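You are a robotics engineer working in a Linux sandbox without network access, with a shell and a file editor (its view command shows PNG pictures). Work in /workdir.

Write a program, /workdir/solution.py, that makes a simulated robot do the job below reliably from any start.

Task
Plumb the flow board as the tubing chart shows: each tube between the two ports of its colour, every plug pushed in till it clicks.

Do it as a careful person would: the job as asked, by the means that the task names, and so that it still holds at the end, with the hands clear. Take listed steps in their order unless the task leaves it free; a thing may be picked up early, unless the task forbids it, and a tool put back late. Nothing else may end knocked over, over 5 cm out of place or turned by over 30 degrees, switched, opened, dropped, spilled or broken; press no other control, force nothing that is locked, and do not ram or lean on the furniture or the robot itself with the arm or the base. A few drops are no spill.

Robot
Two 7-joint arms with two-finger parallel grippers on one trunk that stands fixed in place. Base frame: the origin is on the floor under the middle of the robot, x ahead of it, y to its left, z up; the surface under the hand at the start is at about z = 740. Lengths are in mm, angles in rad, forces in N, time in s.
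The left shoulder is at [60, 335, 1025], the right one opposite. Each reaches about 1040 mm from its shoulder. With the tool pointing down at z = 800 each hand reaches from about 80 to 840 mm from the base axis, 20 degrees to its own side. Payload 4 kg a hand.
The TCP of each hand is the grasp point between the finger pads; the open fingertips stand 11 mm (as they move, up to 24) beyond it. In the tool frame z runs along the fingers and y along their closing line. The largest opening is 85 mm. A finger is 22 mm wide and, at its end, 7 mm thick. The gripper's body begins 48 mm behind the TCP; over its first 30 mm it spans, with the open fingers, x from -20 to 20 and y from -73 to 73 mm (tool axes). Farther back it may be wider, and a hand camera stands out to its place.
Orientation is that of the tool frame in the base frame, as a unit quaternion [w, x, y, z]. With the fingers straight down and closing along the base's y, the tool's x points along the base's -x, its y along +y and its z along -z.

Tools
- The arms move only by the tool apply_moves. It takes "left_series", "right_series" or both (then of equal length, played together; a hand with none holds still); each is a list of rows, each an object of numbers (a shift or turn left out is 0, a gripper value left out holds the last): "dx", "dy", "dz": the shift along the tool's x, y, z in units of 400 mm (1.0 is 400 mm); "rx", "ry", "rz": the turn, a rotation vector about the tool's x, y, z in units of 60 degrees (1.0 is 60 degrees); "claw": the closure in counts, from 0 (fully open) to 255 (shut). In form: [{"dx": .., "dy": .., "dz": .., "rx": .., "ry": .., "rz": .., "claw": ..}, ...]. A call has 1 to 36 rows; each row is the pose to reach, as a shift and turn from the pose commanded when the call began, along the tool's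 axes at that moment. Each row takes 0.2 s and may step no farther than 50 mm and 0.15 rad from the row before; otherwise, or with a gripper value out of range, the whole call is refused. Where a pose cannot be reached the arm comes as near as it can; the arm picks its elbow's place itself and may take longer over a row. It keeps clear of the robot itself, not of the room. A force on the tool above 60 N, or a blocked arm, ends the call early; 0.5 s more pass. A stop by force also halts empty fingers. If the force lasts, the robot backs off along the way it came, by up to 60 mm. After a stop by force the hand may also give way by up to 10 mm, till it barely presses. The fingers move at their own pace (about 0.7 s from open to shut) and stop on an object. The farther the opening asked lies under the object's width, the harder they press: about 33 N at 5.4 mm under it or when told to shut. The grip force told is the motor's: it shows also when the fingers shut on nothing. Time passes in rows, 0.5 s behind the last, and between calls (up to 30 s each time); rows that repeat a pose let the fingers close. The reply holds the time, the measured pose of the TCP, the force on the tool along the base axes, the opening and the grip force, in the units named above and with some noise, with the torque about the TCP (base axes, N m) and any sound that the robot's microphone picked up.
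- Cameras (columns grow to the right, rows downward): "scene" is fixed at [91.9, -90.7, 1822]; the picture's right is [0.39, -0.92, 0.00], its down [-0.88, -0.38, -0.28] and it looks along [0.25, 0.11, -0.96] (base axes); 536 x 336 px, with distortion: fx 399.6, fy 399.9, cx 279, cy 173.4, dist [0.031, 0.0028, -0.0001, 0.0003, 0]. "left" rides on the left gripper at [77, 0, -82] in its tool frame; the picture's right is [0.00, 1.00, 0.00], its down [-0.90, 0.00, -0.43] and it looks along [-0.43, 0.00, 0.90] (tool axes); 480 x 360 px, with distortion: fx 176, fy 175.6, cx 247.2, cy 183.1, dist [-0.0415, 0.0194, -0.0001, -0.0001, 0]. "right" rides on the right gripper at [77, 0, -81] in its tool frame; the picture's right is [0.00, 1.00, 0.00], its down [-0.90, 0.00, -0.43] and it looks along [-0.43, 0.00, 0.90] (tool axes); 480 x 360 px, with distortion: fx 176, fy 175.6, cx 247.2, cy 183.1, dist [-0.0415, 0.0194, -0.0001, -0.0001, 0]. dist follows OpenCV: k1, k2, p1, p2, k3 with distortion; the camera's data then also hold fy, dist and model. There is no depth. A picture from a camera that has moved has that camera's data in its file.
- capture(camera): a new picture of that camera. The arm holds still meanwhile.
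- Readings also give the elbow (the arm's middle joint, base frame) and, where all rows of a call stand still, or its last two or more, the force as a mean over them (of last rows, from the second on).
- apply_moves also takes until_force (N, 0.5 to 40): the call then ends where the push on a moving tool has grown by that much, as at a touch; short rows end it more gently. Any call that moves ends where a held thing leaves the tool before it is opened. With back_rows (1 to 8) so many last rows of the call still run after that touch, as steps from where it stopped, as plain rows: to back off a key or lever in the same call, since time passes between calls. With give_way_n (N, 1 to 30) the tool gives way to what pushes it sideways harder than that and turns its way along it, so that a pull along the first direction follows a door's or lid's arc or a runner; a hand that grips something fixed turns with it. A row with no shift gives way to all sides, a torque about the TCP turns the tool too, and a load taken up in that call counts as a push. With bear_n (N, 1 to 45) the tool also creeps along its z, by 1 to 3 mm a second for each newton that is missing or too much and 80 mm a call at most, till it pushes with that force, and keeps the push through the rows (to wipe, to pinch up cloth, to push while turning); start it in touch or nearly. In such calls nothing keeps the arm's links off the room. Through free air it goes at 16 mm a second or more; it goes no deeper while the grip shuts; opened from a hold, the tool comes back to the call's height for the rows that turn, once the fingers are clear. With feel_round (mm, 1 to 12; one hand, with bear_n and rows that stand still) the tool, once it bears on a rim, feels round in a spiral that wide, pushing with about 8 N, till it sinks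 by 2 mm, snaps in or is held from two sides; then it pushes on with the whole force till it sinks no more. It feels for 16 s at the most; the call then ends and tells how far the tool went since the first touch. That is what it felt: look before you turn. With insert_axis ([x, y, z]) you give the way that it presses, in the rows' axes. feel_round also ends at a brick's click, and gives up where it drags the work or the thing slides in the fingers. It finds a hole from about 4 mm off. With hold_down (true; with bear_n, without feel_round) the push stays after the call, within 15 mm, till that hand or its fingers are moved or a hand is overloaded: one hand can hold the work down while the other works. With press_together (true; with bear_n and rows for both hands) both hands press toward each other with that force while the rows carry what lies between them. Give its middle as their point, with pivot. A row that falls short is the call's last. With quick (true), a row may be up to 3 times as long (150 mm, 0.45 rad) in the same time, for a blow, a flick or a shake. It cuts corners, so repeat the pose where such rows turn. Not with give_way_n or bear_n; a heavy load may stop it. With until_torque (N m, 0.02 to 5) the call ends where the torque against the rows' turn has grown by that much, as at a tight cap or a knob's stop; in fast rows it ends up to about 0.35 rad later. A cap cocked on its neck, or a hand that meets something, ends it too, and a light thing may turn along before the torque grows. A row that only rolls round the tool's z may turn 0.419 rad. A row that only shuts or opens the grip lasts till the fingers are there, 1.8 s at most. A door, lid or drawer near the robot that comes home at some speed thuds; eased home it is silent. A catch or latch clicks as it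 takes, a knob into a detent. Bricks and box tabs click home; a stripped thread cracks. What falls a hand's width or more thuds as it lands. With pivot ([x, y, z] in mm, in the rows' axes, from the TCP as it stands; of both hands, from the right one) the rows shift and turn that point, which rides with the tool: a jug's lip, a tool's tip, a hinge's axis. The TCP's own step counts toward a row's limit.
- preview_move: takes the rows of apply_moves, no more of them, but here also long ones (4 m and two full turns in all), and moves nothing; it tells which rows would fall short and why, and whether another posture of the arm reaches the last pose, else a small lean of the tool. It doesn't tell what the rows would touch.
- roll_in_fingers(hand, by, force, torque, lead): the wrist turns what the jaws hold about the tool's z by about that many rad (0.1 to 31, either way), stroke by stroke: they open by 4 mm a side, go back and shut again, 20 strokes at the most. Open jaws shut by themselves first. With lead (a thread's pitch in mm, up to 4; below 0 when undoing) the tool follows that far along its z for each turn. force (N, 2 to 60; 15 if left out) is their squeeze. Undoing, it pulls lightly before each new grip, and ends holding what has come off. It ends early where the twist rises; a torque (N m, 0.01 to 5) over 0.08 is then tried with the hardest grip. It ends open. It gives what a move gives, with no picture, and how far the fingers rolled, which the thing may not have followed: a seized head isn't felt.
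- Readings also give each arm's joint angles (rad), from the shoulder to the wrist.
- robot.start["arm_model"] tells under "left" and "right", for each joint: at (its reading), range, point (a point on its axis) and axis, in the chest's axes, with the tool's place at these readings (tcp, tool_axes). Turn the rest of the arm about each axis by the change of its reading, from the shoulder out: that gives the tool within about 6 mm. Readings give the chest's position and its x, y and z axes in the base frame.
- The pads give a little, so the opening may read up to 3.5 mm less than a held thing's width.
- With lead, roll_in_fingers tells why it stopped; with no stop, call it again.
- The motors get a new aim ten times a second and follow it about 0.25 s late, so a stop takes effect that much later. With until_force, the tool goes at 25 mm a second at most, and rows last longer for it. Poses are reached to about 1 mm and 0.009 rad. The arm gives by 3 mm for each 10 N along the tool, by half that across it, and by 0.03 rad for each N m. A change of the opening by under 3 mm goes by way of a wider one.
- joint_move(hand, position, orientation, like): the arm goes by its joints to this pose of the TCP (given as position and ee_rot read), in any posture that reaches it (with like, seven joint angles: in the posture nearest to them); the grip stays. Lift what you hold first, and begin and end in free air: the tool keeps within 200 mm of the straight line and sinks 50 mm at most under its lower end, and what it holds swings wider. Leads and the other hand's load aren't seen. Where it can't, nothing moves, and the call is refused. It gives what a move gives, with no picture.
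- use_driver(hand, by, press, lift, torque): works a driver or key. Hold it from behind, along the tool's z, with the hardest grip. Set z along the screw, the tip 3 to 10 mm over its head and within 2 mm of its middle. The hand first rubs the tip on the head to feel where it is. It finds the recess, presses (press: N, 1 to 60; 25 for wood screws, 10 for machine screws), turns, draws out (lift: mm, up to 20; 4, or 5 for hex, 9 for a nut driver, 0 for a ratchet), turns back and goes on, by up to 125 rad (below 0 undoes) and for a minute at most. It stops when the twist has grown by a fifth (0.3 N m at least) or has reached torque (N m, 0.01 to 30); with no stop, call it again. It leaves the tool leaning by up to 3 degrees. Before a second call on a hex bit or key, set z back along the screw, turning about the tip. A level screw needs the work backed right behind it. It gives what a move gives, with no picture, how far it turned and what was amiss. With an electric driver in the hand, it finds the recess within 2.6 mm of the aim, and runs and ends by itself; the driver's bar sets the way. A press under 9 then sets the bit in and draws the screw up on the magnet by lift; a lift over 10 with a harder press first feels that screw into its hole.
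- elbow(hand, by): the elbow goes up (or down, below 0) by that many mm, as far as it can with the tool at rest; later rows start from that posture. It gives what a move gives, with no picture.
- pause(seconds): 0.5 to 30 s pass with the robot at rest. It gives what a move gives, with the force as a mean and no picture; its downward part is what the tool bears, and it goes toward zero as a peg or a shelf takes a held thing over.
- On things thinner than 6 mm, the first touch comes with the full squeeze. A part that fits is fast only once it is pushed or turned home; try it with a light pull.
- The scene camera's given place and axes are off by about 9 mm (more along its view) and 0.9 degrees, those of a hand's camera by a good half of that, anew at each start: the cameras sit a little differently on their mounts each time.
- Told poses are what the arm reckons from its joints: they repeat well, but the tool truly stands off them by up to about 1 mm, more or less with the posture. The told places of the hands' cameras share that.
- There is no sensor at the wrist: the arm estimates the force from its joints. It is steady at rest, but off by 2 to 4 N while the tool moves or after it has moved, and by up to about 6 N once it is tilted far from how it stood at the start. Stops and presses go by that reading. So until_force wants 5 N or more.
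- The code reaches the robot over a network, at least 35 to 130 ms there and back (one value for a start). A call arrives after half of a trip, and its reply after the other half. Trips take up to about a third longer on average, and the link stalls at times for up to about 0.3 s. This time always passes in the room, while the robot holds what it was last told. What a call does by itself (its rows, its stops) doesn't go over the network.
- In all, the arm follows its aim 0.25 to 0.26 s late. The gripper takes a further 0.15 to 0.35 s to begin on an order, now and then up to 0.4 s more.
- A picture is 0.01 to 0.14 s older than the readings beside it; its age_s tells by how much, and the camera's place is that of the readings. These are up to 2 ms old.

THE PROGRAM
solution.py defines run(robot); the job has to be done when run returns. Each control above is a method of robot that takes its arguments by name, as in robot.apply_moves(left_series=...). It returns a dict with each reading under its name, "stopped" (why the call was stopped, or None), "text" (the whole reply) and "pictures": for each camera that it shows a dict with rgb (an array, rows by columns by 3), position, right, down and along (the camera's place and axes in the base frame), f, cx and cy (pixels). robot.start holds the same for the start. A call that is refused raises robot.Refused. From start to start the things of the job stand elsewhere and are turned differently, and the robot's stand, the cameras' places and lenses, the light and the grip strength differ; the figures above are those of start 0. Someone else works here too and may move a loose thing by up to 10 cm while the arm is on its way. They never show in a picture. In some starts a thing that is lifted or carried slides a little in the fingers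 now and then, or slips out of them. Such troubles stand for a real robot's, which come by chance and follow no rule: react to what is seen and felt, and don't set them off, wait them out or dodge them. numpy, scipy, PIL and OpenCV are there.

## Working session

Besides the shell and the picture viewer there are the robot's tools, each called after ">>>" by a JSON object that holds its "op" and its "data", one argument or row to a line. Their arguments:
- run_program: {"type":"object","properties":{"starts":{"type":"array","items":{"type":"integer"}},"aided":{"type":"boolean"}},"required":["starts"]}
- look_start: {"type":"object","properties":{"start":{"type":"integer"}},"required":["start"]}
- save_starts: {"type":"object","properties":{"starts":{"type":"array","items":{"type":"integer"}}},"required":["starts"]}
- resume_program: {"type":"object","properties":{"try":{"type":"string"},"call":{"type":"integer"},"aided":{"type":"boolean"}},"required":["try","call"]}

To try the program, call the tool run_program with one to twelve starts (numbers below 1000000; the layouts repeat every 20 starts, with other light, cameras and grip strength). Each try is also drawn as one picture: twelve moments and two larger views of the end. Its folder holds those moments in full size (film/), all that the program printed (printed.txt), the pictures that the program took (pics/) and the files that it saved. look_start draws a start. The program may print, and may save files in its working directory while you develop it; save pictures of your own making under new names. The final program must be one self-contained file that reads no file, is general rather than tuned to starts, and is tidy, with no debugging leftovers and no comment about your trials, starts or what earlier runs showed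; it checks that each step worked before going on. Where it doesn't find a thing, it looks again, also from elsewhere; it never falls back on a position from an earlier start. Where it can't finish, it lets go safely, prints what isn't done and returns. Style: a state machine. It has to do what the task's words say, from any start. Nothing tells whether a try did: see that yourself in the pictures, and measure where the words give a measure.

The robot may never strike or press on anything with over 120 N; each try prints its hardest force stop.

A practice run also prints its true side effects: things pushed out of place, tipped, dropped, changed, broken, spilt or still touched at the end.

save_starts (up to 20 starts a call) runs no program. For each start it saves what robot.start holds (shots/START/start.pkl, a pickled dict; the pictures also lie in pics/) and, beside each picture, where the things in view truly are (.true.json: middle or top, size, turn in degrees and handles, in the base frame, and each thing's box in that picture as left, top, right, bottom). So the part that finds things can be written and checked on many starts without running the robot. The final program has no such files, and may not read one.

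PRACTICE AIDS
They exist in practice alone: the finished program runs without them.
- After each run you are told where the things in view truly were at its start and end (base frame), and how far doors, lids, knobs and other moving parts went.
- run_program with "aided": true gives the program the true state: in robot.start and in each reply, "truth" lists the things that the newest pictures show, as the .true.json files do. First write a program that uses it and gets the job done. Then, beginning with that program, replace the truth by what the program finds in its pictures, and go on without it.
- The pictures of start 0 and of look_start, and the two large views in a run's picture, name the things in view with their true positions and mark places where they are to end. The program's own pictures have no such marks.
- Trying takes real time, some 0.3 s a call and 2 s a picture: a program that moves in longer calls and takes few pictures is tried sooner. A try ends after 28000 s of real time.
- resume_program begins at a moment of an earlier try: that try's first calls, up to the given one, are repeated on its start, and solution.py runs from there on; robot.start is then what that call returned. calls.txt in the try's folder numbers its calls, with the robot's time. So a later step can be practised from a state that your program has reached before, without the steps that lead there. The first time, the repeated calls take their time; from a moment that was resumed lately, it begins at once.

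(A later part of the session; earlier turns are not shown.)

```bash
cd /workdir && sed -n 1,520p solution.py
```

```text
"""Plumb the flow board as its tubing chart shows.

The program finds the board, calibrates both hand cameras on its ports and reads the chart.
For each tube, one hand lifts a plug so that the other plug hangs tip down, where the second
hand takes it. If the first hand's hold doesn't suit for pushing, the hands change roles and
it takes its plug anew in the same way. Then both plugs are pushed into their ports till they
click. At the end the cameras check every port. Lengths are in mm, angles in degrees.
"""
import contextlib
import itertools
import re
from collections import Counter
from dataclasses import dataclass
from enum import Enum, auto

import cv2
import numpy as np
from scipy.ndimage import maximum_filter
from scipy.optimize import least_squares
from scipy.spatial.transform import Rotation

# ---------------------------------------------------------------- the things of the job

TABLE_Z = 740.0
COLOURS = ("red", "yellow", "green", "blue", "black")

# Board frame: u to the right along the long side, v away from the robot, z up from the table.
PLATE_HALF = (175.0, 98.0)
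PLATE_TOP = 17.0
PORT_TOP = 45.0
PORTS = {
    "pump": (-140, 30), "injector 1": (-77, -33), "injector 2": (-77, 13),
    "injector 3": (-31, 13), "injector 4": (-31, -33), "column in": (20, 60),
    "column out": (145, 60), "cell in": (85, -15), "cell out": (130, -15), "waste": (40, -68),
}
RINGED_PORTS = [name for name in PORTS if not name.startswith("column")]
RING_RADIUS, HOLE_RADIUS = 9.0, 3.0
# Middle, half size, corner radius, height, colour on the board, colour on the chart.
BLOCKS = [
    ((-140, 45), (22.5, 42.5), 0, 45, (55, 115, 120), (95, 155, 145)),
    ((-54, -10), (50, 50), 50, 45, (75, 75, 85), (150, 150, 150)),
    ((82, 60), (48, 7), 0, 39, (125, 85, 170), (130, 130, 130)),
    ((20, 60), (15, 15), 0, 45, (225, 195, 150), (170, 140, 95)),
    ((145, 60), (15, 15), 0, 45, (225, 195, 150), (170, 140, 95)),
    ((108, -22), (41, 25), 0, 45, (95, 98, 112), (140, 140, 145)),
    ((40, -68), (18, 18), 0, 45, (230, 125, 45), (195, 125, 65)),
]
PLATE_RGB, PAPER_RGB = (165, 162, 162), (190, 182, 165)

# The chart is a leaning sheet with an enlarged drawing of the board.
CHART_HALF_WIDTH, CHART_LENGTH, CHART_DEPTH, CHART_LEAN = 210.0, 300.0, 195.0, 62.0
CHART_SCALE, CHART_MIDDLE = 1.1, 167.0
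# The colours of the dots on its ports, as shares of the paper's colour.
INKS = {"red": (0.73, 0.25, 0.23), "yellow": (0.92, 0.77, 0.22), "green": (0.31, 0.60, 0.34),
        "blue": (0.24, 0.38, 0.75), "black": (0.23, 0.21, 0.19)}

# Parts of a plug: from and to along its axis (0 is its middle, the tip is ahead), and radius.
NECK, BODY, TIP = (-20.0, -14.0, 3.5), (-14.0, 10.0, 7.0), (10.0, 20.0, 2.5)
TUBE_RADIUS = 1.6
LOOP_REACH = 135.0  # a seated tube stays this near to the point between the necks of its plugs
LOOP_LEAN = 45.0  # and the hands leave it leaning toward the robot by about this much

UP = np.array([0.0, 0.0, 1.0])
AHEAD = np.array([1.0, 0.0, 0.0])
LEFT = np.array([0.0, 1.0, 0.0])
FINGERS_DOWN = np.diag([1.0, -1.0, -1.0])


# ---------------------------------------------------------------- geometry

def unit(vectors):
    return vectors / (np.linalg.norm(vectors, axis=-1, keepdims=True) + 1e-12)


def level(heading):
    """The level unit vector with this heading."""
    angle = np.radians(heading)
    return np.stack([np.cos(angle), np.sin(angle), 0 * angle], axis=-1)


def heading_of(vector):
    return np.degrees(np.arctan2(vector[1], vector[0]))


def wrapped(angle):
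    return (angle + 180) % 360 - 180


def turn(axis, angle):
    return Rotation.from_rotvec(np.radians(angle) * axis).as_matrix()


def tool_axes(heading, roll=0.0, lean=0.0):
    """Fingers down, the camera on the side of `heading`; the wrist leans to that side and rolls across."""
    return turn(UP, heading) @ turn(AHEAD, roll) @ turn(LEFT, lean) @ FINGERS_DOWN


def lattice(*ranges):
    return np.stack(np.meshgrid(*ranges, indexing="ij"), axis=-1).reshape(-1, len(ranges))


def climb(score, start, spread, rounds=10, count=300):
    """Maximise a vectorised score near `start` by the cross-entropy method."""
    random = np.random.default_rng(0)
    best = middle = np.array(start, float)
    spread = np.array(spread, float)
    for _ in range(rounds):
        tries = np.vstack([best, middle + spread * random.standard_normal((count, len(best)))])
        scores = score(tries)
        elite = tries[np.argsort(-scores)[:count // 12]]
        best, middle = elite[0], elite.mean(axis=0)
        spread = 0.3 * spread + 0.7 * elite.std(axis=0)
    return best, scores.max()


class Frame:
    """The place of a thing that stands on the table."""

    def __init__(self, x, y, z, yaw):
        self.origin = np.array([x, y, z], float)
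        self.yaw = yaw
        self.axes = turn(UP, yaw)

    def to_base(self, points):
        return self.origin + np.asarray(points, float) @ self.axes.T

    def to_local(self, points):
        return (points - self.origin) @ self.axes


@dataclass
class Plug:
    middle: np.ndarray
    axis: np.ndarray
    score: float = 0.0

    @property
    def tip(self):
        return self.middle + TIP[1] * self.axis

    def distance(self, place):
        return np.linalg.norm(self.middle - place)

    def above(self, table_z):
        """The plug, raised and levelled as far as it would otherwise sink into the table."""
        gap = max(self.middle[2] - BODY[2] - table_z, 0)
        slope = np.clip(self.axis[2], -gap / BODY[1], -gap / BODY[0])
        middle = np.append(self.middle[:2], table_z + BODY[2] + gap)
        return Plug(middle, unit(np.append(self.axis[:2], slope)), self.score)


def port_place(board, name):
    return board.to_base([*PORTS[name], PORT_TOP])


def seated_plug(board, name):
    return Plug(port_place(board, name) + BODY[1] * UP, -UP)


def outline_gap(points, middle, half, radius=0.0):
    """Distance of points from a rounded rectangle, negative inside."""
    over = np.abs(points[..., :2] - middle) - half + radius
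    return np.linalg.norm(np.maximum(over, 0), axis=-1) + np.minimum(over.max(axis=-1), 0) - radius


def board_height(local, margin=0.0, plugged=()):
    """Height of the board, with plugs in these ports, over the table at points of its own frame."""
    height = PLATE_TOP * (outline_gap(local, (0, 0), PLATE_HALF) < margin)
    for middle, half, radius, top, _, _ in BLOCKS:
        height = np.maximum(height, top * (outline_gap(local, middle, half, radius) < margin))
    for name in plugged:
        on_plug = outline_gap(local, PORTS[name], BODY[2], BODY[2]) < margin
        height = np.maximum(height, (PORT_TOP + BODY[1] - NECK[0]) * on_plug)
    return height


def chart_height(local, margin):
    """Height of the chart over the table at points of its frame, whose origin is at its foot."""
    lean = np.radians(CHART_LEAN)
    rise = np.clip((local[..., 1] + margin) * np.tan(lean), 0, CHART_LENGTH * np.sin(lean) + margin)
    half = (CHART_HALF_WIDTH, CHART_DEPTH / 2)
    return rise * (outline_gap(local, (0, CHART_DEPTH / 2), half) < margin)


def on_chart(uv):
    """Where points of the board are drawn, in the chart's frame."""
    lean = np.radians(CHART_LEAN)
    rise = CHART_MIDDLE + CHART_SCALE * uv[..., 1]
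    return np.stack([CHART_SCALE * uv[..., 0], rise * np.cos(lean), rise * np.sin(lean)], axis=-1)


def finger_end(width):
    """How far the fingertips stand beyond the TCP at this opening."""
    return np.interp(width, (0, 14, 35, 60, 85), (24.2, 24.0, 23.0, 18.8, 11.0))


def finger_boxes(width):
    """Boxes around both fingers and their links, as (low, high) for tool x, y and z."""
    end, half = finger_end(width), width / 2
    boxes = [((-11, 11), (half - 0.5, half + 10), (end - 38, end)),
             ((-14, 14), (half + 2, half + 26), (end - 56, end - 36)),
             ((-14, 14), (half + 8, min(half + 44, 73)), (end - 64, end - 44)),
             ((-20, 20), (0, 73), (-80, -46))]
    return boxes + [(x, (-y[1], -y[0]), z) for x, y, z in boxes]


def hand_points(width):
    """Points all over the hand, its camera and its wrist, in the tool frame."""
    bulk = [((-50, 45), (-45, 45), (-360, -80)), ((45, 98), (-25, 25), (-125, -78)),
            ((45, 85), (-50, 50), (-200, -140))]
    return np.vstack([lattice(*(np.linspace(*span, 5) for span in box))
                      for box in finger_boxes(width) + bulk])


# ---------------------------------------------------------------- pictures

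GAMMA = 1.6
BURNT = (232, 246)  # pixel values at which a camera gets to the end of its range


def ramp(values, low, high):
    return np.clip((values - low) / (high - low), 0, 1)


def likeness(rgb, colour, ground):
    """How much pixels look like a tube colour or like a plug's tan tip, from 0 to 1.

    Black is what is darker than the ground, which is given as a brightness.
    """
    hue, saturation, value = np.moveaxis(cv2.cvtColor(rgb, cv2.COLOR_RGB2HSV), -1, 0)
    if colour == "black":
        return ramp(np.log((ground + 8) / (value + 8)), 0.2, 0.7) * ramp(saturation, 0.55, 0.35)
    if colour == "yellow":  # glare makes yellow paler, but also turns it away from tan
        saturation = saturation + 0.3 * ramp(hue, 42, 50)
    if colour in ("red", "blue"):  # too much light makes them paler, and turns blue into cyan
        burnt = ramp(value, *BURNT)
        hue, saturation = hue + 22 * burnt * (colour == "blue"), saturation * (1 + 0.5 * burnt)
    middle, width, pale, full = {
        "red": (0, 14, 0.3, 0.55), "yellow": (51, 11, 0.42, 0.62), "green": (125, 27, 0.2, 0.42),
        "blue": (222, 20, 0.28, 0.52), "tan": (34, 16, 0.12, 0.3)}[colour]
    away = np.abs(wrapped(hue - middle))
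    return ramp(away, width + 10, width) * ramp(saturation, pale, full) * ramp(value, 12, 28)


class Camera:
    """The camera of a picture; `mount` is its shift and turn (rad) from its told place."""

    def __init__(self, picture, mount=np.zeros(6)):
        axes = np.column_stack([picture[key] for key in ("right", "down", "along")])
        self.picture = picture
        self.position = picture["position"] + axes @ mount[:3]
        self.axes = axes @ Rotation.from_rotvec(mount[3:]).as_matrix()
        self.focal = picture["f"]

    def project(self, points):
        picture = self.picture
        local = (points - self.position) @ self.axes
        depth = np.maximum(local[..., 2], 1.0)
        x, y = np.clip(local[..., 0] / depth, -3, 3), np.clip(local[..., 1] / depth, -3, 3)
        k1, k2, p1, p2, k3 = picture.get("dist", np.zeros(5))
        r2 = x * x + y * y
        radial = 1 + r2 * (k1 + r2 * (k2 + r2 * k3))
        column = x * radial + 2 * p1 * x * y + p2 * (r2 + 2 * x * x)
        row = y * radial + 2 * p2 * x * y + p1 * (r2 + 2 * y * y)
        return np.stack([column * self.focal + picture["cx"],
                         row * picture.get("fy", self.focal) + picture["cy"]], axis=-1)


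class View(Camera):
    """A picture that is looked up by points in the room. `hand` is (TCP, tool axes, opening)."""

    def __init__(self, picture, mount=np.zeros(6), gains=np.ones(3), hand=None):
        super().__init__(picture, mount)
        self.rgb = (picture["rgb"] * gains).astype(np.float32)
        self.free = np.ones(self.rgb.shape[:2], np.float32)
        if hand is not None:
            self._hide_fingers(*hand)
        self._layers = {}

    def _hide_fingers(self, position, axes, width):
        corners = [self.project(position + lattice(*box) @ axes.T) for box in finger_boxes(width)]
        for pad, *links in (corners[:4], corners[4:]):
            for outline in (pad, np.vstack(links[:2]), links[2]):
                cv2.fillConvexPoly(self.free, cv2.convexHull(np.rint(outline).astype(np.int32)), 0)

    def sample(self, image, points):
        """The image's values at points in the room, 0 outside the picture."""
        return self.read(image, self.project(points))

    @staticmethod
    def read(image, pixels, method=cv2.INTER_LINEAR):
        flat = pixels.reshape(-1, 2).astype(np.float32)
        block = np.resize(flat, (len(flat) // 1024 + 1, 1024, 2))
        values = cv2.remap(image, block, None, method).reshape(-1, *image.shape[2:])
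        return values[:len(flat)].reshape(pixels.shape[:-1] + image.shape[2:])

    def layers(self, colour, distance):
        """Likeness to the colour, likeness to a plug's tip, and visibility, for plugs this far away."""
        width = 2 * BODY[2] * self.focal / max(distance, 100)
        size = 7 + 6 * int(width / 4)
        if (colour, size) not in self._layers:
            smooth = cv2.GaussianBlur(self.rgb, (0, 0), 0.6)
            ground = cv2.morphologyEx(smooth.max(axis=2), cv2.MORPH_CLOSE,
                                      cv2.getStructuringElement(cv2.MORPH_ELLIPSE, (size, size)))
            maps = [likeness(smooth, name, ground) * self.free for name in (colour, "tan")]
            self._layers[colour, size] = np.dstack(maps + [self.free]).astype(np.float32)
        return self._layers[colour, size]

    def shows(self, colour, points):
        """The layers' values at points in the room."""
        distance = np.linalg.norm(points.reshape(-1, 3)[::20] - self.position, axis=1).min()
        return self.sample(self.layers(colour, distance), points)


# ---------------------------------------------------------------- board and chart

def shades(rgb):
    """Brightness and two colour contrasts, on a log scale."""
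    mix = np.array([[0.33, 1.2, 0.5], [0.33, -1.2, 0.5], [0.33, 0.0, -1.0]], np.float32)
    return np.log(np.asarray(rgb, np.float32) + 15) @ mix


def pattern(chart):
    """Points on the board, or on its drawing, with their shades."""
    uv = lattice(np.arange(-168.0, 169, 12), np.arange(-92.0, 93, 11))
    uv = uv[np.linalg.norm(uv[:, None] - np.array(list(PORTS.values())), axis=2).min(axis=1) > 10]
    rgb = np.tile(PAPER_RGB if chart else PLATE_RGB, (len(uv), 1))
    for middle, half, radius, _, real, drawn in BLOCKS:
        rgb[outline_gap(uv, middle, half, radius) < 0] = drawn if chart else real
    if chart:
        return on_chart(uv), shades(rgb)
    height = board_height(uv)
    unshaded = height == board_height(uv, margin=8)
    return np.column_stack([uv, height])[unshaded], shades(rgb)[unshaded]


def find_pattern(views, chart, guesses, leeway=(10, 10, 6, 4)):
    """The frame, near one of the guesses (x, y, yaw), in which the pattern fits the views best."""
    points, wanted = pattern(chart)
    images = [np.dstack([shades(cv2.GaussianBlur(v.rgb, (0, 0), 1.5)), v.free]) for v in views]

    def score(places, stride=1):
        local, model = points[::stride], wanted[::stride]
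        world = (places[:, None, :3] + local[:, :1] * level(places[:, 3:])
                 + local[:, 1:2] * level(places[:, 3:] + 90) + local[:, 2:] * UP)
        total, weight = 0.0, 0.0
        for view, image in zip(views, images):
            seen = view.sample(image, world)
            free = seen[..., 3:] > 0.99
            count = free.sum(axis=1, keepdims=True) + 1e-6
            a, b = ((x - (x * free).sum(axis=1, keepdims=True) / count) * free
                    for x in (seen[..., :3], model))
            norm = np.sqrt((a * a).sum(axis=(1, 2)) * (b * b).sum(axis=(1, 2))) + 1e-6
            share = (count.ravel() / len(local)) ** 2
            total, weight = total + share * (a * b).sum(axis=(1, 2)) / norm, weight + share
        return total / np.maximum(weight, 0.7)

    places = np.insert(np.asarray(guesses, float), 2, TABLE_Z, axis=1)
    rough = np.concatenate([score(part, 3) for part in np.array_split(places, len(places) // 1500 + 1)])
    fits = [climb(score, place, leeway, 8, 100) for place in places[np.argsort(-rough)[:4]]]
    best, quality = max(fits, key=lambda fit: fit[1])
    return Frame(*best), quality


def peak(scores):
    """Row and column of an array's maximum, to a fraction of a cell; None on its rim."""
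    row, column = np.unravel_index(scores.argmax(), scores.shape)
    if not (0 < row < scores.shape[0] - 1 and 0 < column < scores.shape[1] - 1):
        return None
    lines = (scores[row - 1:row + 2, column], scores[row, column - 1:column + 2])
    return np.array([row, column]) + [(a - c) / (2 * (a - 2 * b + c) - 1e-9) for a, b, c in lines]


def find_rings(view, board, reach=6.0, cell=0.4):
    """The places at which the view shows whole port rings."""
    steps = cell * np.arange(-round((11.6 + reach) / cell), round((11.6 + reach) / cell) + 1)
    patch = lattice(steps, steps, [0.0]).reshape(len(steps), len(steps), 3)
    rim = round(reach / cell)
    radius = np.linalg.norm(patch, axis=2)[rim:-rim, rim:-rim]
    # The more a picture is overexposed, the more the hole stands out and the less the ring does.
    rings = [cv2.GaussianBlur(np.float32((radius < RING_RADIUS) - depth * (radius < HOLE_RADIUS)), (0, 0), 2)
             for depth in (0.6, 1.7, 4.5)]
    found = {}
    for name in RINGED_PORTS:
        middle = port_place(board, name)
        if view.sample(view.free, middle + patch[rim:-rim, rim:-rim]).min() < 1:
            continue
        grey = view.sample(view.rgb, middle + patch).mean(axis=2)
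        scores = max((cv2.matchTemplate(grey, ring, cv2.TM_CCOEFF_NORMED) for ring in rings), key=np.max)
        best = peak(scores)
        if best is not None and scores.max() > 0.8:
            found[name] = middle + np.append((best - rim) * cell, 0)
    return found


def aligned(board, rings):
    """The board's frame, shifted and turned to where these rings are seen."""
    def frame(x):
        return Frame(*(board.origin + (x[0], x[1], 0)), board.yaw + x[2])

    def misses(x):
        return np.append([port_place(frame(x), name) - place for name, place in rings.items()], 0.3 * x[2])

    return frame(least_squares(misses, np.zeros(3)).x)


def calibrate(sightings, board):
    """Fit the board's frame and a camera's mount to (view, rings) pairs; also the error in px."""
    def misses(x):
        frame, parts = Frame(*x[:4]), []
        for (view, rings), wobble in zip(sightings, x[10:].reshape(-1, 6)):
            places, seen = np.array([port_place(frame, name) for name in rings]), np.array([*rings.values()])
            parts.append(Camera(view.picture, x[4:10] + wobble).project(places) - view.project(seen))
        return np.concatenate(parts).ravel()

    leeway = np.array([1e3, 1e3, 3, 1e3] + [10] * 3 + [0.015] * 3
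                      + ([0.3] * 3 + [0.0007] * 3) * len(sightings))
    start = np.zeros(len(leeway))
    start[:4] = *board.origin[:2], TABLE_Z, board.yaw
    fit = start
    for loss in ("linear", "soft_l1"):
        fit = least_squares(lambda x: np.append(misses(x) / 0.15, (x - start) / leeway), fit,
                            loss=loss, f_scale=2.0, x_scale="jac").x
    return Frame(*fit[:4]), fit[4:10], np.median(np.abs(misses(fit)))


def plate_colour(view, board):
    """The colour in which the view shows the board's grey plate."""
    points, _ = pattern(chart=False)
    places = board.to_base(points[points[:, 2] == PLATE_TOP])
    return np.median(view.sample(view.rgb, places)[view.sample(view.free, places) == 1], axis=0)


def read_chart(view, chart):
    """The two ports of each colour, or None where the view doesn't show that beyond doubt."""
    spot = lattice([-3.0, 0, 3], [-3.0, 0, 3])
    paper = view.sample(view.rgb, chart.to_base(pattern(chart=True)[0]))
    white = np.percentile(paper, 70, axis=0) + 1
    routes = {colour: [] for colour in COLOURS}
    for name, uv in PORTS.items():
        places = chart.to_base(on_chart(uv + spot))
        dot = np.median(view.sample(view.rgb, places), axis=0) / white
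        (best, colour), (second, _) = sorted((np.linalg.norm(dot - INKS[ink]), ink) for ink in INKS)[:2]
        if best > 0.7 * second or view.sample(view.free, places).min() < 1:
            return None
        routes[colour].append(name)
    return routes if all(len(names) == 2 for names in routes.values()) else None


# ---------------------------------------------------------------- plugs

def outline_points(camera, middles, axes, marks):
    """Points on the outlines of plugs as a camera sees them.

    A mark is (along the axis, sideways, bulge of an end face, shift along the axis's image).
    """
    ray = unit(middles - camera.position)
    side = unit(np.cross(axes, ray))
    forward = np.cross(ray, side)
    along, sideways, bulge, shift = (marks[:, k, None] for k in range(4))
    centres = middles[:, None] + along * axes[:, None]
    slant = ((centres - camera.position) * axes[:, None]).sum(axis=2, keepdims=True)
    rim = np.cross(axes, side)[:, None] * np.sign(slant)
    return centres + sideways * side[:, None] + bulge * rim + shift * forward[:, None]


# How far the middle and the axis of a plug may be from a guess.
LYING, FREE = (2, 2, 0.2, 0.15, 0.15, 0.004), (2.5, 2.5, 2.5, 0.12, 0.12, 0.12)
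SHIFTED = (5, 5, 2, 0.008, 0.008, 0.008)
PLUG_ZONES = {
    "body": np.vstack([lattice([-11, -5, 1, 7], [-5, 0, 5], [0], [0]),
                       lattice([BODY[0]], [-3, 3], [-6], [2]), lattice([BODY[1]], [-4.5, 4.5], [5], [-2])]),
    "left": lattice([-11, -5, 1, 7], [-9.5], [0], [0]),
    "right": lattice([-11, -5, 1, 7], [9.5], [0], [0]),
    "front": lattice([BODY[1]], [-6, 6], [4], [3]),
    "back": lattice([BODY[0]], [-6.5, 6.5], [-3], [-3.5]),
    "neck": lattice([-16, -19, -24], [0], [0], [0]),
    "tip": lattice([15, 18], [0], [0], [0]),
}


def plug_scores(view, colour, middles, axes):
    """How well plugs at these places explain the view: 1 at best, near 0 for nothing there."""
    marks = np.vstack(list(PLUG_ZONES.values()))
    seen = view.shows(colour, outline_points(view, middles, axes, marks))
    ends = np.cumsum([len(zone) for zone in PLUG_ZONES.values()])[:-1]
    body, left, right, front, back, neck, tip = (z.mean(axis=1) for z in np.split(seen, ends, axis=1))
    around = np.array([z[:, 0] + 0.4 * (1 - z[:, 2]) for z in (left, right, front, back)])
    ground = 0.6 * around.mean(axis=0) + 0.4 * around.max(axis=0)
    right_way = neck[:, 0] - tip[:, 0]
    ends_match = 0.15 * (np.minimum(right_way, 5 * right_way + 0.5) + tip[:, 1] * (1 - tip[:, 0]) * body[:, 0])
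    return 0.7 * (body[:, 0] - ground) + ends_match


def edge_marks():
    """Marks on a plug's outline, and the same marks 1 mm farther out."""
    sides = [(s, BODY[2]) for s in np.arange(-12.0, 9, 2)] + [(s, TIP[2]) for s in (14, 15.5, 17, 18)]
    sides += [(s, NECK[2]) for s in (-18.5, -17)] + [(s, TUBE_RADIUS) for s in (-23, -25)]
    marks = [((s, sign * r, 0, 0), (0, sign, 0, 0)) for s, r in sides for sign in (-1, 1)]
    for s, radius, offsets in ((BODY[0], BODY[2], (5.2,)), (BODY[1], BODY[2], (4, 5.2)),
                               (TIP[1], TIP[2] - 0.5, (0.6,))):
        for offset, sign in itertools.product(offsets, (-1, 1)):
            bulge = np.sign(s) * np.sqrt(radius ** 2 - offset ** 2)
            marks.append(((s, sign * offset, bulge, 0), (0, 0, 0, np.sign(s))))
    inner, outward = np.array(marks).transpose(1, 0, 2)
    return inner, inner + outward


def find_edges(view, plug, reach):
    """Pixels on the edges next to a plug's outline, their normals and their weights."""
    inner, outer = (view.project(outline_points(view, plug.middle[None], plug.axis[None], marks)[0])
                    for marks in edge_marks())
    normals = unit(outer - inner)
    steps = np.arange(-4, 4.01, 0.125)
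    lines = inner[:, None] + steps[:, None] * normals[:, None]
    light = np.abs(view.read(view.rgb ** GAMMA, lines, cv2.INTER_CUBIC))
    grain = 3.0 * (light.mean(axis=(1, 2))[:, None] + 1) ** 0.7
    light += 1.2 * (light - light.mean(axis=2, keepdims=True))  # colour counts more than shade
    slope = np.linalg.norm(light[:, 12:] - light[:, :-12], axis=2) / grain
    steps = steps[6:-6]
```

```bash
cd /workdir && sed -n 520,1010p solution.py
```

```text
    steps = steps[6:-6]
    crests = slope * (slope == maximum_filter(slope, size=(1, 7)))
    best = (crests * np.exp(-0.5 * (steps / reach) ** 2)).argmax(axis=1)
    weights = ramp(slope[np.arange(len(best)), best], 0.3, 2.0) * (np.abs(steps[best]) < steps[-1])
    weights *= view.read(view.free, lines).min(axis=1)
    return inner + steps[best, None] * normals, normals, weights


def sharpen_plug(views, plug, leeway):
    """Fit a plug's outline to the edges in the views; its score is the share of edges that fit."""
    marks, _ = edge_marks()
    start = fit = np.append(plug.middle, plug.axis)

    def misses(x):
        outlines = (v.project(outline_points(v, x[None, :3], unit(x[None, 3:]), marks)[0]) for v in views)
        return np.concatenate([((outline - pixels) * normals).sum(axis=1)
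                               for outline, (pixels, normals, _) in zip(outlines, edges)])

    for reach in (2.0, 1.3, 1.0):
        edges = [find_edges(view, Plug(fit[:3], unit(fit[3:])), reach) for view in views]
        weights = np.concatenate([edge[2] for edge in edges])
        fit = least_squares(lambda x: np.append(misses(x) * weights, 0.2 * (x - start) / leeway),
                            fit, loss="cauchy", f_scale=0.4 * reach).x
    fitting = (np.abs(misses(fit)) < 0.8) & (weights > 0.2)
    # Where the picture is burnt out, the pale tip has no edges.
    excused = [(marks[:, 0] > TIP[0]) & (view.read(view.rgb, edge[0]).min(axis=1) > BURNT[0])
               for view, edge in zip(views, edges)]
    return Plug(fit[:3], unit(fit[3:]), np.mean(fitting | np.concatenate(excused)))


def fit_plug(views, colour, guess, leeway, usual_axis=None):
    """The plug near a guess that fits the views' colours and edges best.

    `leeway` tells how far its middle and its axis may be from the guess. As glare can hide
    the colour of one side, the edges are also tried all round with the `usual_axis`.
    """
    def score(x):
        size = np.linalg.norm(x[:, 3:], axis=1)
        scores = [plug_scores(view, colour, x[:, :3], unit(x[:, 3:])) for view in views]
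        return np.mean(scores, axis=0) - 0.1 * (size - 1) ** 2

    best, by_colour = climb(score, np.append(guess.middle, guess.axis), leeway)
    starts = [Plug(best[:3], unit(best[3:])), Plug(best[:3], guess.axis), guess]
    if usual_axis is not None:
        starts += [Plug(best[:3] + shift, usual_axis) for shift in lattice([-3, 0, 3], [-3, 0, 3], [0])]
    plug = max((sharpen_plug(views, start, leeway) for start in starts), key=lambda plug: plug.score)
    by_colour = min(by_colour, score(np.append(plug.middle, plug.axis)[None])[0] + 0.2)
    return Plug(plug.middle, plug.axis, np.sqrt(max(by_colour, 0)) * plug.score ** 2)


def distinct(plugs):
    """The plugs, best first, without those that lie on a better one."""
    kept = []
    for plug in sorted(plugs, key=lambda plug: -plug.score):
        if all(np.linalg.norm(plug.middle - better.middle) > 17 for better in kept):
            kept.append(plug)
    return kept


def search_plugs(views, colour, places, axes, leeway, count):
    """The best few plugs that lie apart, starting from all pairs of these places and axes."""
    shown = np.min([view.shows(colour, places)[:, 0] for view in views], axis=0)
    places = places[shown > 0.2]
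    if not len(places):
        return []
    scores = np.array([np.mean([plug_scores(view, colour, places, np.tile(axis, (len(places), 1)))
                                for view in views], axis=0) for axis in axes])
    plugs = []
    for _ in range(count):
        if scores.max() < 0.1:
            break
        axis, place = np.unravel_index(scores.argmax(), scores.shape)
        senses = (1, -1) if abs(axes[axis, 2]) < 0.6 else (1,)
        plugs += [fit_plug(views, colour, Plug(places[place], sense * axes[axis]), leeway) for sense in senses]
        scores[:, np.linalg.norm(places - places[place], axis=1) < 20] = 0
    return distinct(plugs)


def find_lying(view, colour, board, chart):
    """Plugs of a colour that seem to lie flat on the table or on the board."""
    local = lattice(np.arange(-620.0, 720, 4), np.arange(-140.0, 420, 4), [0.0])
    local[:, 2] = board_height(local, margin=3) + BODY[2]
    places = board.to_base(local)
    for share in (0.0, 0.15, 0.3, 0.5):
        sight = chart.to_local(places + share * (view.position - places))
        places = places[np.maximum(sight[:, 2], 0) >= chart_height(sight, margin=0)]
    axes = level(np.arange(0.0, 360, 20))
    return search_plugs([view], colour, places, axes, LYING, count=10)


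def find_propped(views, colour, seen):
    """The plug that only seems to lie flat in the first view, or None."""
    ray = unit(seen.middle - views[0].position)
    places = seen.middle + np.outer(np.arange(-70, 50, 2), ray)
    axes = unit(seen.axis + np.outer(np.linspace(-1.2, 1.2, 9), ray))
    return next(iter(search_plugs(views, colour, places, axes, FREE, count=2)), None)


def crowding(view, plug, along):
    """From 0 to 1, how much of the tubes lies where the fingers would come down beside a plug."""
    spots = lattice(along + np.arange(-14.0, 13, 1.5), np.r_[-22:-11:1.5, 11.5:23:1.5], [-3.0])
    places = plug.middle + spots @ turn(UP, heading_of(plug.axis)).T
    return max(np.percentile(view.shows(colour, places)[:, 0], (80, 97)).mean() for colour in COLOURS)


def stirred(before, after, colour):
    """Whether something of this colour has moved between two pictures from one place."""
    change = cv2.blur((after.layers(colour, 170) - before.layers(colour, 170))[..., 0], (2, 5))
    return np.sum(np.abs(change) > 0.45) > 12


def find_hanging(views, colour, near):
    """The plug that hangs tip down somewhere near a place, or None."""
    places = near + lattice(np.arange(-80.0, 81, 3.5), np.arange(-130.0, 131, 3.5), np.arange(-60.0, 85, 4))
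    places = places[np.linalg.norm(places - views[-1].position, axis=1) > 110]
    axes = unit(lattice(*[[-0.9, -0.35, 0, 0.35, 0.9]] * 2, [-1.0]))
    plugs = search_plugs(views, colour, places, axes, FREE, count=4)
    plugs += [fit_plug(views, colour, plug, FREE, -UP) for plug in plugs[:2]]
    return next(iter(distinct(plugs)), None)


def shows_plug(view, colour, plug):
    """Whether the view shows such a plug within a few mm of its place."""
    places = plug.middle + lattice([-3, 0, 3], [-3, 0, 3], [0])
    return plug_scores(view, colour, places, np.tile(plug.axis, (len(places), 1))).max() > 0.2


# ---------------------------------------------------------------- the robot

OPEN, WIDE, AJAR, NARROW, SHUT = 85.0, 60.0, 30.0, 23.0, 0.0
PAD_CORNER = np.array([11.0, 0.0, 24.0])
ROW_SHIFT, ROW_TURN, ROWS_PER_CALL = 42.0, 7.5, 22
SWING_ROWS = 5  # a hanging tube's period; moves that are smoothed over it don't set it swinging
SHOULDER = np.array([60.0, 335.0, 1025.0])
UPPER_ARM, FOREARM, WRIST, WRIST_REACH = 420.0, 315.0, 310.0, (290.0, 640.0)
ELBOW_OUT = 65.0  # nearer to the shoulder's axis than this, the elbow starts to wander round it


class Setback(Exception):
    """A step didn't work out."""


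def pose(place, heading, lean=0.0, point=(0, 0, 0), roll=0.0):
    """The pose (TCP, heading, roll, lean) that brings a point of the tool frame to `place`."""
    return np.array([*(place - tool_axes(heading, roll, lean) @ point), heading, roll, lean])


def shifted(goal, shift):
    return goal + np.append(shift, (0, 0, 0))


class Hand:
    """One arm's readings, its camera's calibration and what it holds."""

    def __init__(self, name, side):
        self.name, self.side = name, side
        self.heading = 0.0
        self.mount, self.gains = np.zeros(6), np.ones(3)
        self.board = None  # the board's frame as this arm reckons it
        self.plug = None  # the held plug, in the tool frame
        self.ready = False  # whether that plug is held so that it can be pushed in

    def read(self, reply):
        if f"{self.name}_position" not in reply:
            return
        self.position = np.array(reply[f"{self.name}_position"])
        self.axes = Rotation.from_quat(np.roll(reply[f"{self.name}_ee_rot"], -1)).as_matrix()
        self.width, self.joints = reply[f"{self.name}_width"], reply[f"{self.name}_joint angles"]
        heading, self.roll, self.lean = Rotation.from_matrix(self.axes @ FINGERS_DOWN).as_euler("ZXY", True)
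        self.heading += wrapped(heading - self.heading)
        self.ready = self.ready and self.on_plug
        if not (self.on_plug or self.on_tube):
            self.plug = None

    @property
    def pose(self):
        return pose(self.position, self.heading, self.lean, roll=self.roll)

    @property
    def on_plug(self):
        return -3.5 < self.width - 2 * BODY[2] < 1.5

    @property
    def on_tube(self):
        return 1 < self.width <= 2 * BODY[2] - 3.5

    @property
    def flipped(self):
        """Whether the wrist is bent backward."""
        return self.joints[5] < 0

    @property
    def twisted(self):
        """Whether the elbow has swung far round or the wrist has flipped."""
        return abs(self.joints[2]) > 1.5 or self.flipped

    @property
    def tip(self):
        return self.position + self.axes @ self.plug.tip

    @property
    def slant(self):
        """The lean at which the held plug points straight down."""
        return np.degrees(np.arctan2(self.plug.axis[0], self.plug.axis[2]))

    def hold(self, plug):
        """Note that the hand has this plug; the pads centre it and turn it into their plane."""
        flat = np.array([1, 0, 1])
        self.plug = Plug((plug.middle - self.position) @ self.axes * flat, unit(plug.axis @ self.axes * flat))
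        pads_end = (PAD_CORNER - self.plug.middle) @ self.plug.axis
        self.ready = self.on_plug and 5 < self.slant < 55 and 2 < pads_end < BODY[1]

    def wrist(self, goal):
        """Where the wrist is in a pose, from the shoulder."""
        return goal[:3] - WRIST * tool_axes(*goal[3:])[:, 2] - SHOULDER * (1, self.side, 1)

    def eased(self, goal):
        """A pose, shifted so that the wrist is neither too near the shoulder nor too far from it."""
        wrist = self.wrist(goal)
        out = np.linalg.norm(wrist[:2])
        near, far = np.sqrt(np.maximum(np.square(WRIST_REACH) - wrist[2] ** 2, 0))
        near = max(near, ELBOW_OUT + np.sqrt(max(FOREARM ** 2 - (UPPER_ARM - wrist[2]) ** 2, 0)))
        return shifted(goal, (np.clip(out, near, far) - out) * level(heading_of(wrist)))

    def row(self, goal, width):
        """The row of apply_moves that leads from here to a pose."""
        shift = (goal[:3] - self.position) @ self.axes / 400
        twist = Rotation.from_matrix(self.axes.T @ tool_axes(*goal[3:])).as_rotvec(degrees=True) / 60
        row = dict(zip(("dx", "dy", "dz", "rx", "ry", "rz"), map(float, (*shift, *twist))))
        return row if width is None else {**row, "claw": claw(width)}


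def claw(width):
    return round(255 * max(1 - width / OPEN, 0))


class Rig:
    """The robot's controls, in poses of the base frame."""

    def __init__(self, robot):
        self.robot = robot
        self.hands = (Hand("left", 1), Hand("right", -1))
        self.heard = Counter()
        for hand in self.hands:
            hand.read(robot.start)

    def other(self, hand):
        return self.hands[hand is self.hands[0]]

    def call(self, control, **arguments):
        try:
            reply = getattr(self.robot, control)(**arguments)
        except self.robot.Refused as refusal:
            raise Setback(f"{control} was refused: {refusal}") from refusal
        self.heard.update(re.findall(r"\w+", str(reply.get("heard"))))
        for hand in self.hands:
            hand.read(reply)
        return reply

    def capture(self, camera):
        return self.call("capture", camera=camera)["pictures"][camera]

    def look(self, hand):
        return View(self.capture(hand.name), hand.mount, hand.gains, (hand.position, hand.axes, hand.width))

    def move(self, *legs, widths=None, step=ROW_SHIFT, hold=0, touching=False, **options):
        """Go through the legs, each {hand: pose}; unless `touching`, the hands have to arrive. Was the way free?"""
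        rows = [{hand: hand.pose for leg in legs for hand in leg}]
        holders = {hand: hand.width for hand in rows[0] if hand.plug}
        for leg in legs:
            start = rows[-1]
            ways = {hand: leg.get(hand, start[hand]) - start[hand] for hand in start}
            count = 1 + int(max(max(np.linalg.norm(way[:3]) / step, np.linalg.norm(way[3:]) / ROW_TURN)
                                for way in ways.values()))
            rows += [{hand: start[hand] + ways[hand] * (k + 1) / count for hand in start} for k in range(count)]
        if holders and not touching:
            padded = rows[:1] * (SWING_ROWS - 1) + rows + rows[-1:] * (SWING_ROWS - 1)
            rows = [{hand: np.mean([row[hand] for row in padded[k:k + SWING_ROWS]], axis=0) for hand in rows[0]}
                    for k in range(len(rows) + SWING_ROWS - 1)]
        rows = rows[1:] + rows[-1:] * hold
        for first in range(0, len(rows), ROWS_PER_CALL):
            part = rows[first:first + ROWS_PER_CALL]
            series = {f"{hand.name}_series": [hand.row(row[hand], (widths or {}).get(hand)) for row in part]
                      for hand in part[0]}
            stop = self.call("apply_moves", **series, **options)["stopped"] or ""
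            self.check_holds(holders, stop)
            for hand, goal in part[-1].items():
                if not touching and (stop or np.abs(hand.pose - goal).max() > 8):
                    raise Setback(f"the {hand.name} hand didn't arrive: {stop or 'out of reach'}")
            if "force" in stop:
                return False
        return True

    def check_holds(self, widths, stop):
        """See that the hands still hold their plugs. A loose one is let go: squeezed on, it would shoot out."""
        for hand in self.hands:
            if f"({hand.name} hand): the held thing left" in stop:
                self.grip(hand, AJAR)
            if hand in widths and (not hand.plug or hand.width < widths[hand] - 3):
                raise Setback(f"the plug slipped from the {hand.name} hand")

    def nudge(self, hand, shift, **options):
        """Shift the hand's aim, whether or not the hand can follow."""
        self.move({hand: shifted(hand.pose, shift)}, touching=True, **options)

    def grip(self, hand, width):
        self.call("apply_moves", **{f"{hand.name}_series": [{"claw": claw(width)}]})

    def take(self, hand, plug, by_tube=False):
        self.grip(hand, SHUT)
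        if not (hand.on_plug or by_tube and hand.on_tube):
            raise Setback(f"the {hand.name} hand shut to {hand.width} mm, not on a plug")
        hand.hold(plug)

    def reaches(self, hand, *goals):
        """Whether the arm can go through these poses."""
        way = np.vstack([np.linspace(a, b, 5)[1:] for a, b in itertools.pairwise((hand.pose, *goals))])
        series = {f"{hand.name}_series": [hand.row(row, None) for row in way]}
        return "fall short" not in self.call("preview_move", **series)["text"]

    def bend_wrist(self, hand, *bends):
        """Swing the tool round the wrist through these turns (rad): with the wrist's bend, and across it."""
        along = level(-hand.side * np.degrees(hand.joints[6]) - 90)
        legs = (np.linspace(a, b, 2 + int(np.hypot(*np.subtract(b, a)) / 0.14))[1:]
                for a, b in itertools.pairwise(((0, 0), *bends)))
        turns = np.degrees(np.vstack(list(legs)) @ (along, np.cross(UP, along)))
        rows = [dict(zip(("rx", "ry", "rz"), map(float, twist / 60))) for twist in turns]
        self.call("apply_moves", **{f"{hand.name}_series": rows}, pivot=[0, 0, -WRIST])

    def unflip(self, hand):
        """Bend the wrist right through its straight place, and bring the tool back round the side."""
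        aside = np.copysign(0.5, -hand.side * hand.joints[4])
        for bend in (-0.2, 0.4):
            self.bend_wrist(hand, (bend - hand.joints[5], 0))
        self.bend_wrist(hand, (-0.2, aside), (-0.8, aside), (-1.3, 0))

    def straighten(self, hand, goal):
        """Bring the hand to a pose by its joints, so that the elbow is up and the wrist unwound."""
        if hand.flipped:
            self.unflip(hand)
        quaternion = np.roll(Rotation.from_matrix(tool_axes(*goal[3:])).as_quat(), 1)
        swing, twist = -hand.side * np.radians([heading_of(hand.wrist(goal)), goal[3]])
        self.call("joint_move", hand=hand.name, position=goal[:3].tolist(), orientation=quaternion.tolist(),
                  like=[float(swing), 0.25, 0.0, 1.5, 0.0, 1.4, float(twist - swing)])
        hand.heading = wrapped(hand.heading)


# ---------------------------------------------------------------- the job

PARK_Z, PARK_ASIDE = 1070.0, 290.0
RAISED_Z = 1200.0  # from this height, a tube hangs clear of the board
BENCH_HALF = 590.0
CARRY_STEP, PAIR_STEP = 26.0, 13.0
# Ways to take a lying plug: the camera toward its tip (1) or its tube (-1), the hand's lean,
# the plug's place between the pads, and a bonus. The first way leaves the plug ready.
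WAYS = [(1, -48, (-1.5, 0, 25), 0.3), (-1, 0, (-2, 0, 19), 0.06), (-1, 25, (0.5, 0, 22), 0.04),
        (1, 0, (2, 0, 19), 0.02), (-1, -25, (-3, 0, 21), 0.0)]
# Where room is short, the fingers go nearer to the tip, nearer to the neck or on the tube, at a cost.
SHIFTS = {0: 0.0, 9: 0.35, -9: 0.5, -30: 0.6}
# A hanging plug is taken at this height, with this place between the pads and this slant.
CATCH_Z, CATCH_POINT, CATCH_SLANT = 975.0, (4.0, 0.0, 20.2), 40.0
PORT_HEADING = 70.0
# How far the arm is asked to go beyond where it is held up; it pushes with about 3 N a mm.
LIGHT, GENTLE, MEDIUM, FIRM = 3.3, 4.5, 5.5, 8.0
SNAG_FORCES = (6, 10, 40)  # N; a hand that is held back tries every way out before it pulls harder
SETBACKS_PER_TUBE = 12


class State(Enum):
    FIND_BOARD = auto()
    CALIBRATE = auto()
    READ_CHART = auto()
    CHOOSE_TUBE = auto()
    PICK_UP = auto()
    CATCH = auto()
    SWAP = auto()
    PLUG_IN = auto()
    CHECK = auto()
    RECOVER = auto()
    SEEK_BOARD = auto()
    UNPLUG = auto()
    PRESS_AGAIN = auto()
    PUT_DOWN = auto()
    FINISH = auto()
    DONE = auto()


@dataclass
class Grasp:
    plug: Plug
    way: tuple
    shift: float
    merit: float = 0.0

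    def pose(self, hand, above=0.0):
        sense, lean, point, _ = self.way
        heading = hand.side * 40 + wrapped(heading_of(sense * self.plug.axis) - hand.side * 40)
        return pose(self.plug.middle + self.shift * self.plug.axis + above * UP, heading, lean, point)


def catch_pose(plug, heading):
    """The pose for taking a plug that points down, with the gripper clear of its tube."""
    ahead, aside, up = plug.axis @ turn(UP, heading)
    roll, tilt = np.degrees([np.arctan2(aside, -up), np.arcsin(-ahead)])
    lean = min(CATCH_SLANT + max(tilt, 0), CATCH_SLANT + tilt + 7, 65)
    return pose(plug.middle, heading, lean, CATCH_POINT, np.clip(roll, -35, 35))


def port_pose(hand, place):
    """The pose at which the held plug stands upright with its tip at a place."""
    return pose(place, hand.side * PORT_HEADING, hand.slant, hand.plug.tip)


class Job:
    """The state machine: each state is the method of its name, which returns the next state."""

    def __init__(self, robot):
        self.rig = Rig(robot)
        self.hands = self.rig.hands
        self.board = self.chart = self.routes = self.colour = self.failed = None
        self.seated = set()
        self.setbacks = Counter()  # by tube, and by tube and state
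        self.pushes = Counter()  # by port
        self.missed = []  # places at which taking a plug has been tried
        self.hang_z = CATCH_Z
        self.board_sought = False
        self.pops_answered = 0

    def step(self, state):
        try:
            return getattr(self, state.name.lower())()
        except (Setback, ValueError, cv2.error) as setback:
            print(f"{state.name.lower()} ({self.colour or 'setting up'}): {setback}")
        self.failed = state
        self.setbacks.update([self.colour, (self.colour, state)])
        return State.RECOVER if self.setbacks[self.colour] < SETBACKS_PER_TUBE + 3 else State.FINISH

    def plumbed(self, colour):
        return bool(self.routes) and self.seated.issuperset(self.routes[colour])

    @property
    def waiting(self):
        """The tubes that are neither plumbed nor given up."""
        return [colour for colour in COLOURS if not self.plumbed(colour) and self.setbacks[colour] < SETBACKS_PER_TUBE]

    def next_for_tube(self):
        """The state that brings the tube in work on, from how its two plugs are now."""
        seated = len(self.seated.intersection(self.routes[self.colour]))
        held = sum(hand.plug is not None for hand in self.hands)
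        if seated == 2:
            return State.CHOOSE_TUBE
        if seated + sum(hand.ready for hand in self.hands) == 2:
            return State.PLUG_IN
        return State.UNPLUG if seated else (State.PICK_UP, State.CATCH, State.SWAP)[held]

    def parking(self, hand, ahead=0.0, aside=PARK_ASIDE, z=PARK_Z, heading=0.0, lean=0.0):
        """A pose that is easy for the arm, at about this distance from the board's middle."""
        x, y, _ = self.board.origin
        return hand.eased(pose(np.array([x + ahead, y + hand.side * aside, z]), heading, lean))

    def park(self, *hands):
        up = {hand: hand.eased(shifted(hand.pose, UP * max(0, 1000 - hand.position[2]))) for hand in hands}
        self.rig.move(up, {hand: self.parking(hand) for hand in hands})
        for hand in hands:
            if hand.twisted or abs(hand.joints[2]) > 0.4:
                with contextlib.suppress(Setback):
                    self.rig.straighten(hand, self.parking(hand))

    def loop_middles(self):
        """For each seated tube, the point between the necks of its plugs."""
        return [np.mean([seated_plug(self.board, name).middle for name in self.routes[colour]], axis=0) - NECK[0] * UP
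                for colour in COLOURS if self.plumbed(colour)]

    def withdraw(self, hand, swerve=False):
        """Let go and get clear: straight back, or in a way that sheds a loop from a knuckle or the camera."""
        rig = self.rig
        rig.grip(hand, max(hand.width, AJAR))
        if hand.position[2] >= 1040:
            return
        back, aside, outward = -hand.axes[:, 2], hand.side * LEFT, level(hand.heading)
        start = shifted(hand.pose, 40 * back)
        straight = [60 * back, 40 * aside + 80 * UP]
        off_knuckle = [30 * AHEAD + 20 * UP, 110 * UP, 70 * aside]
        off_camera = [15 * UP - 105 * outward, 120 * UP, 105 * outward + 70 * aside]
        off_its_end = [70 * AHEAD - 80 * outward, 130 * UP, 80 * outward - 70 * AHEAD + 70 * aside]
        first, last = (off_knuckle, straight) if swerve else (straight, off_knuckle)
        for force, steps in itertools.product(SNAG_FORCES, (first, off_camera, off_its_end, last)):
            *way, end = (shifted(start, shift) for shift in np.cumsum(steps, axis=0))
            rig.move({hand: start}, step=20, touching=True)
            if rig.move(*({hand: goal} for goal in (*way, hand.eased(end))), step=30, touching=True, until_force=force):
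                return
```

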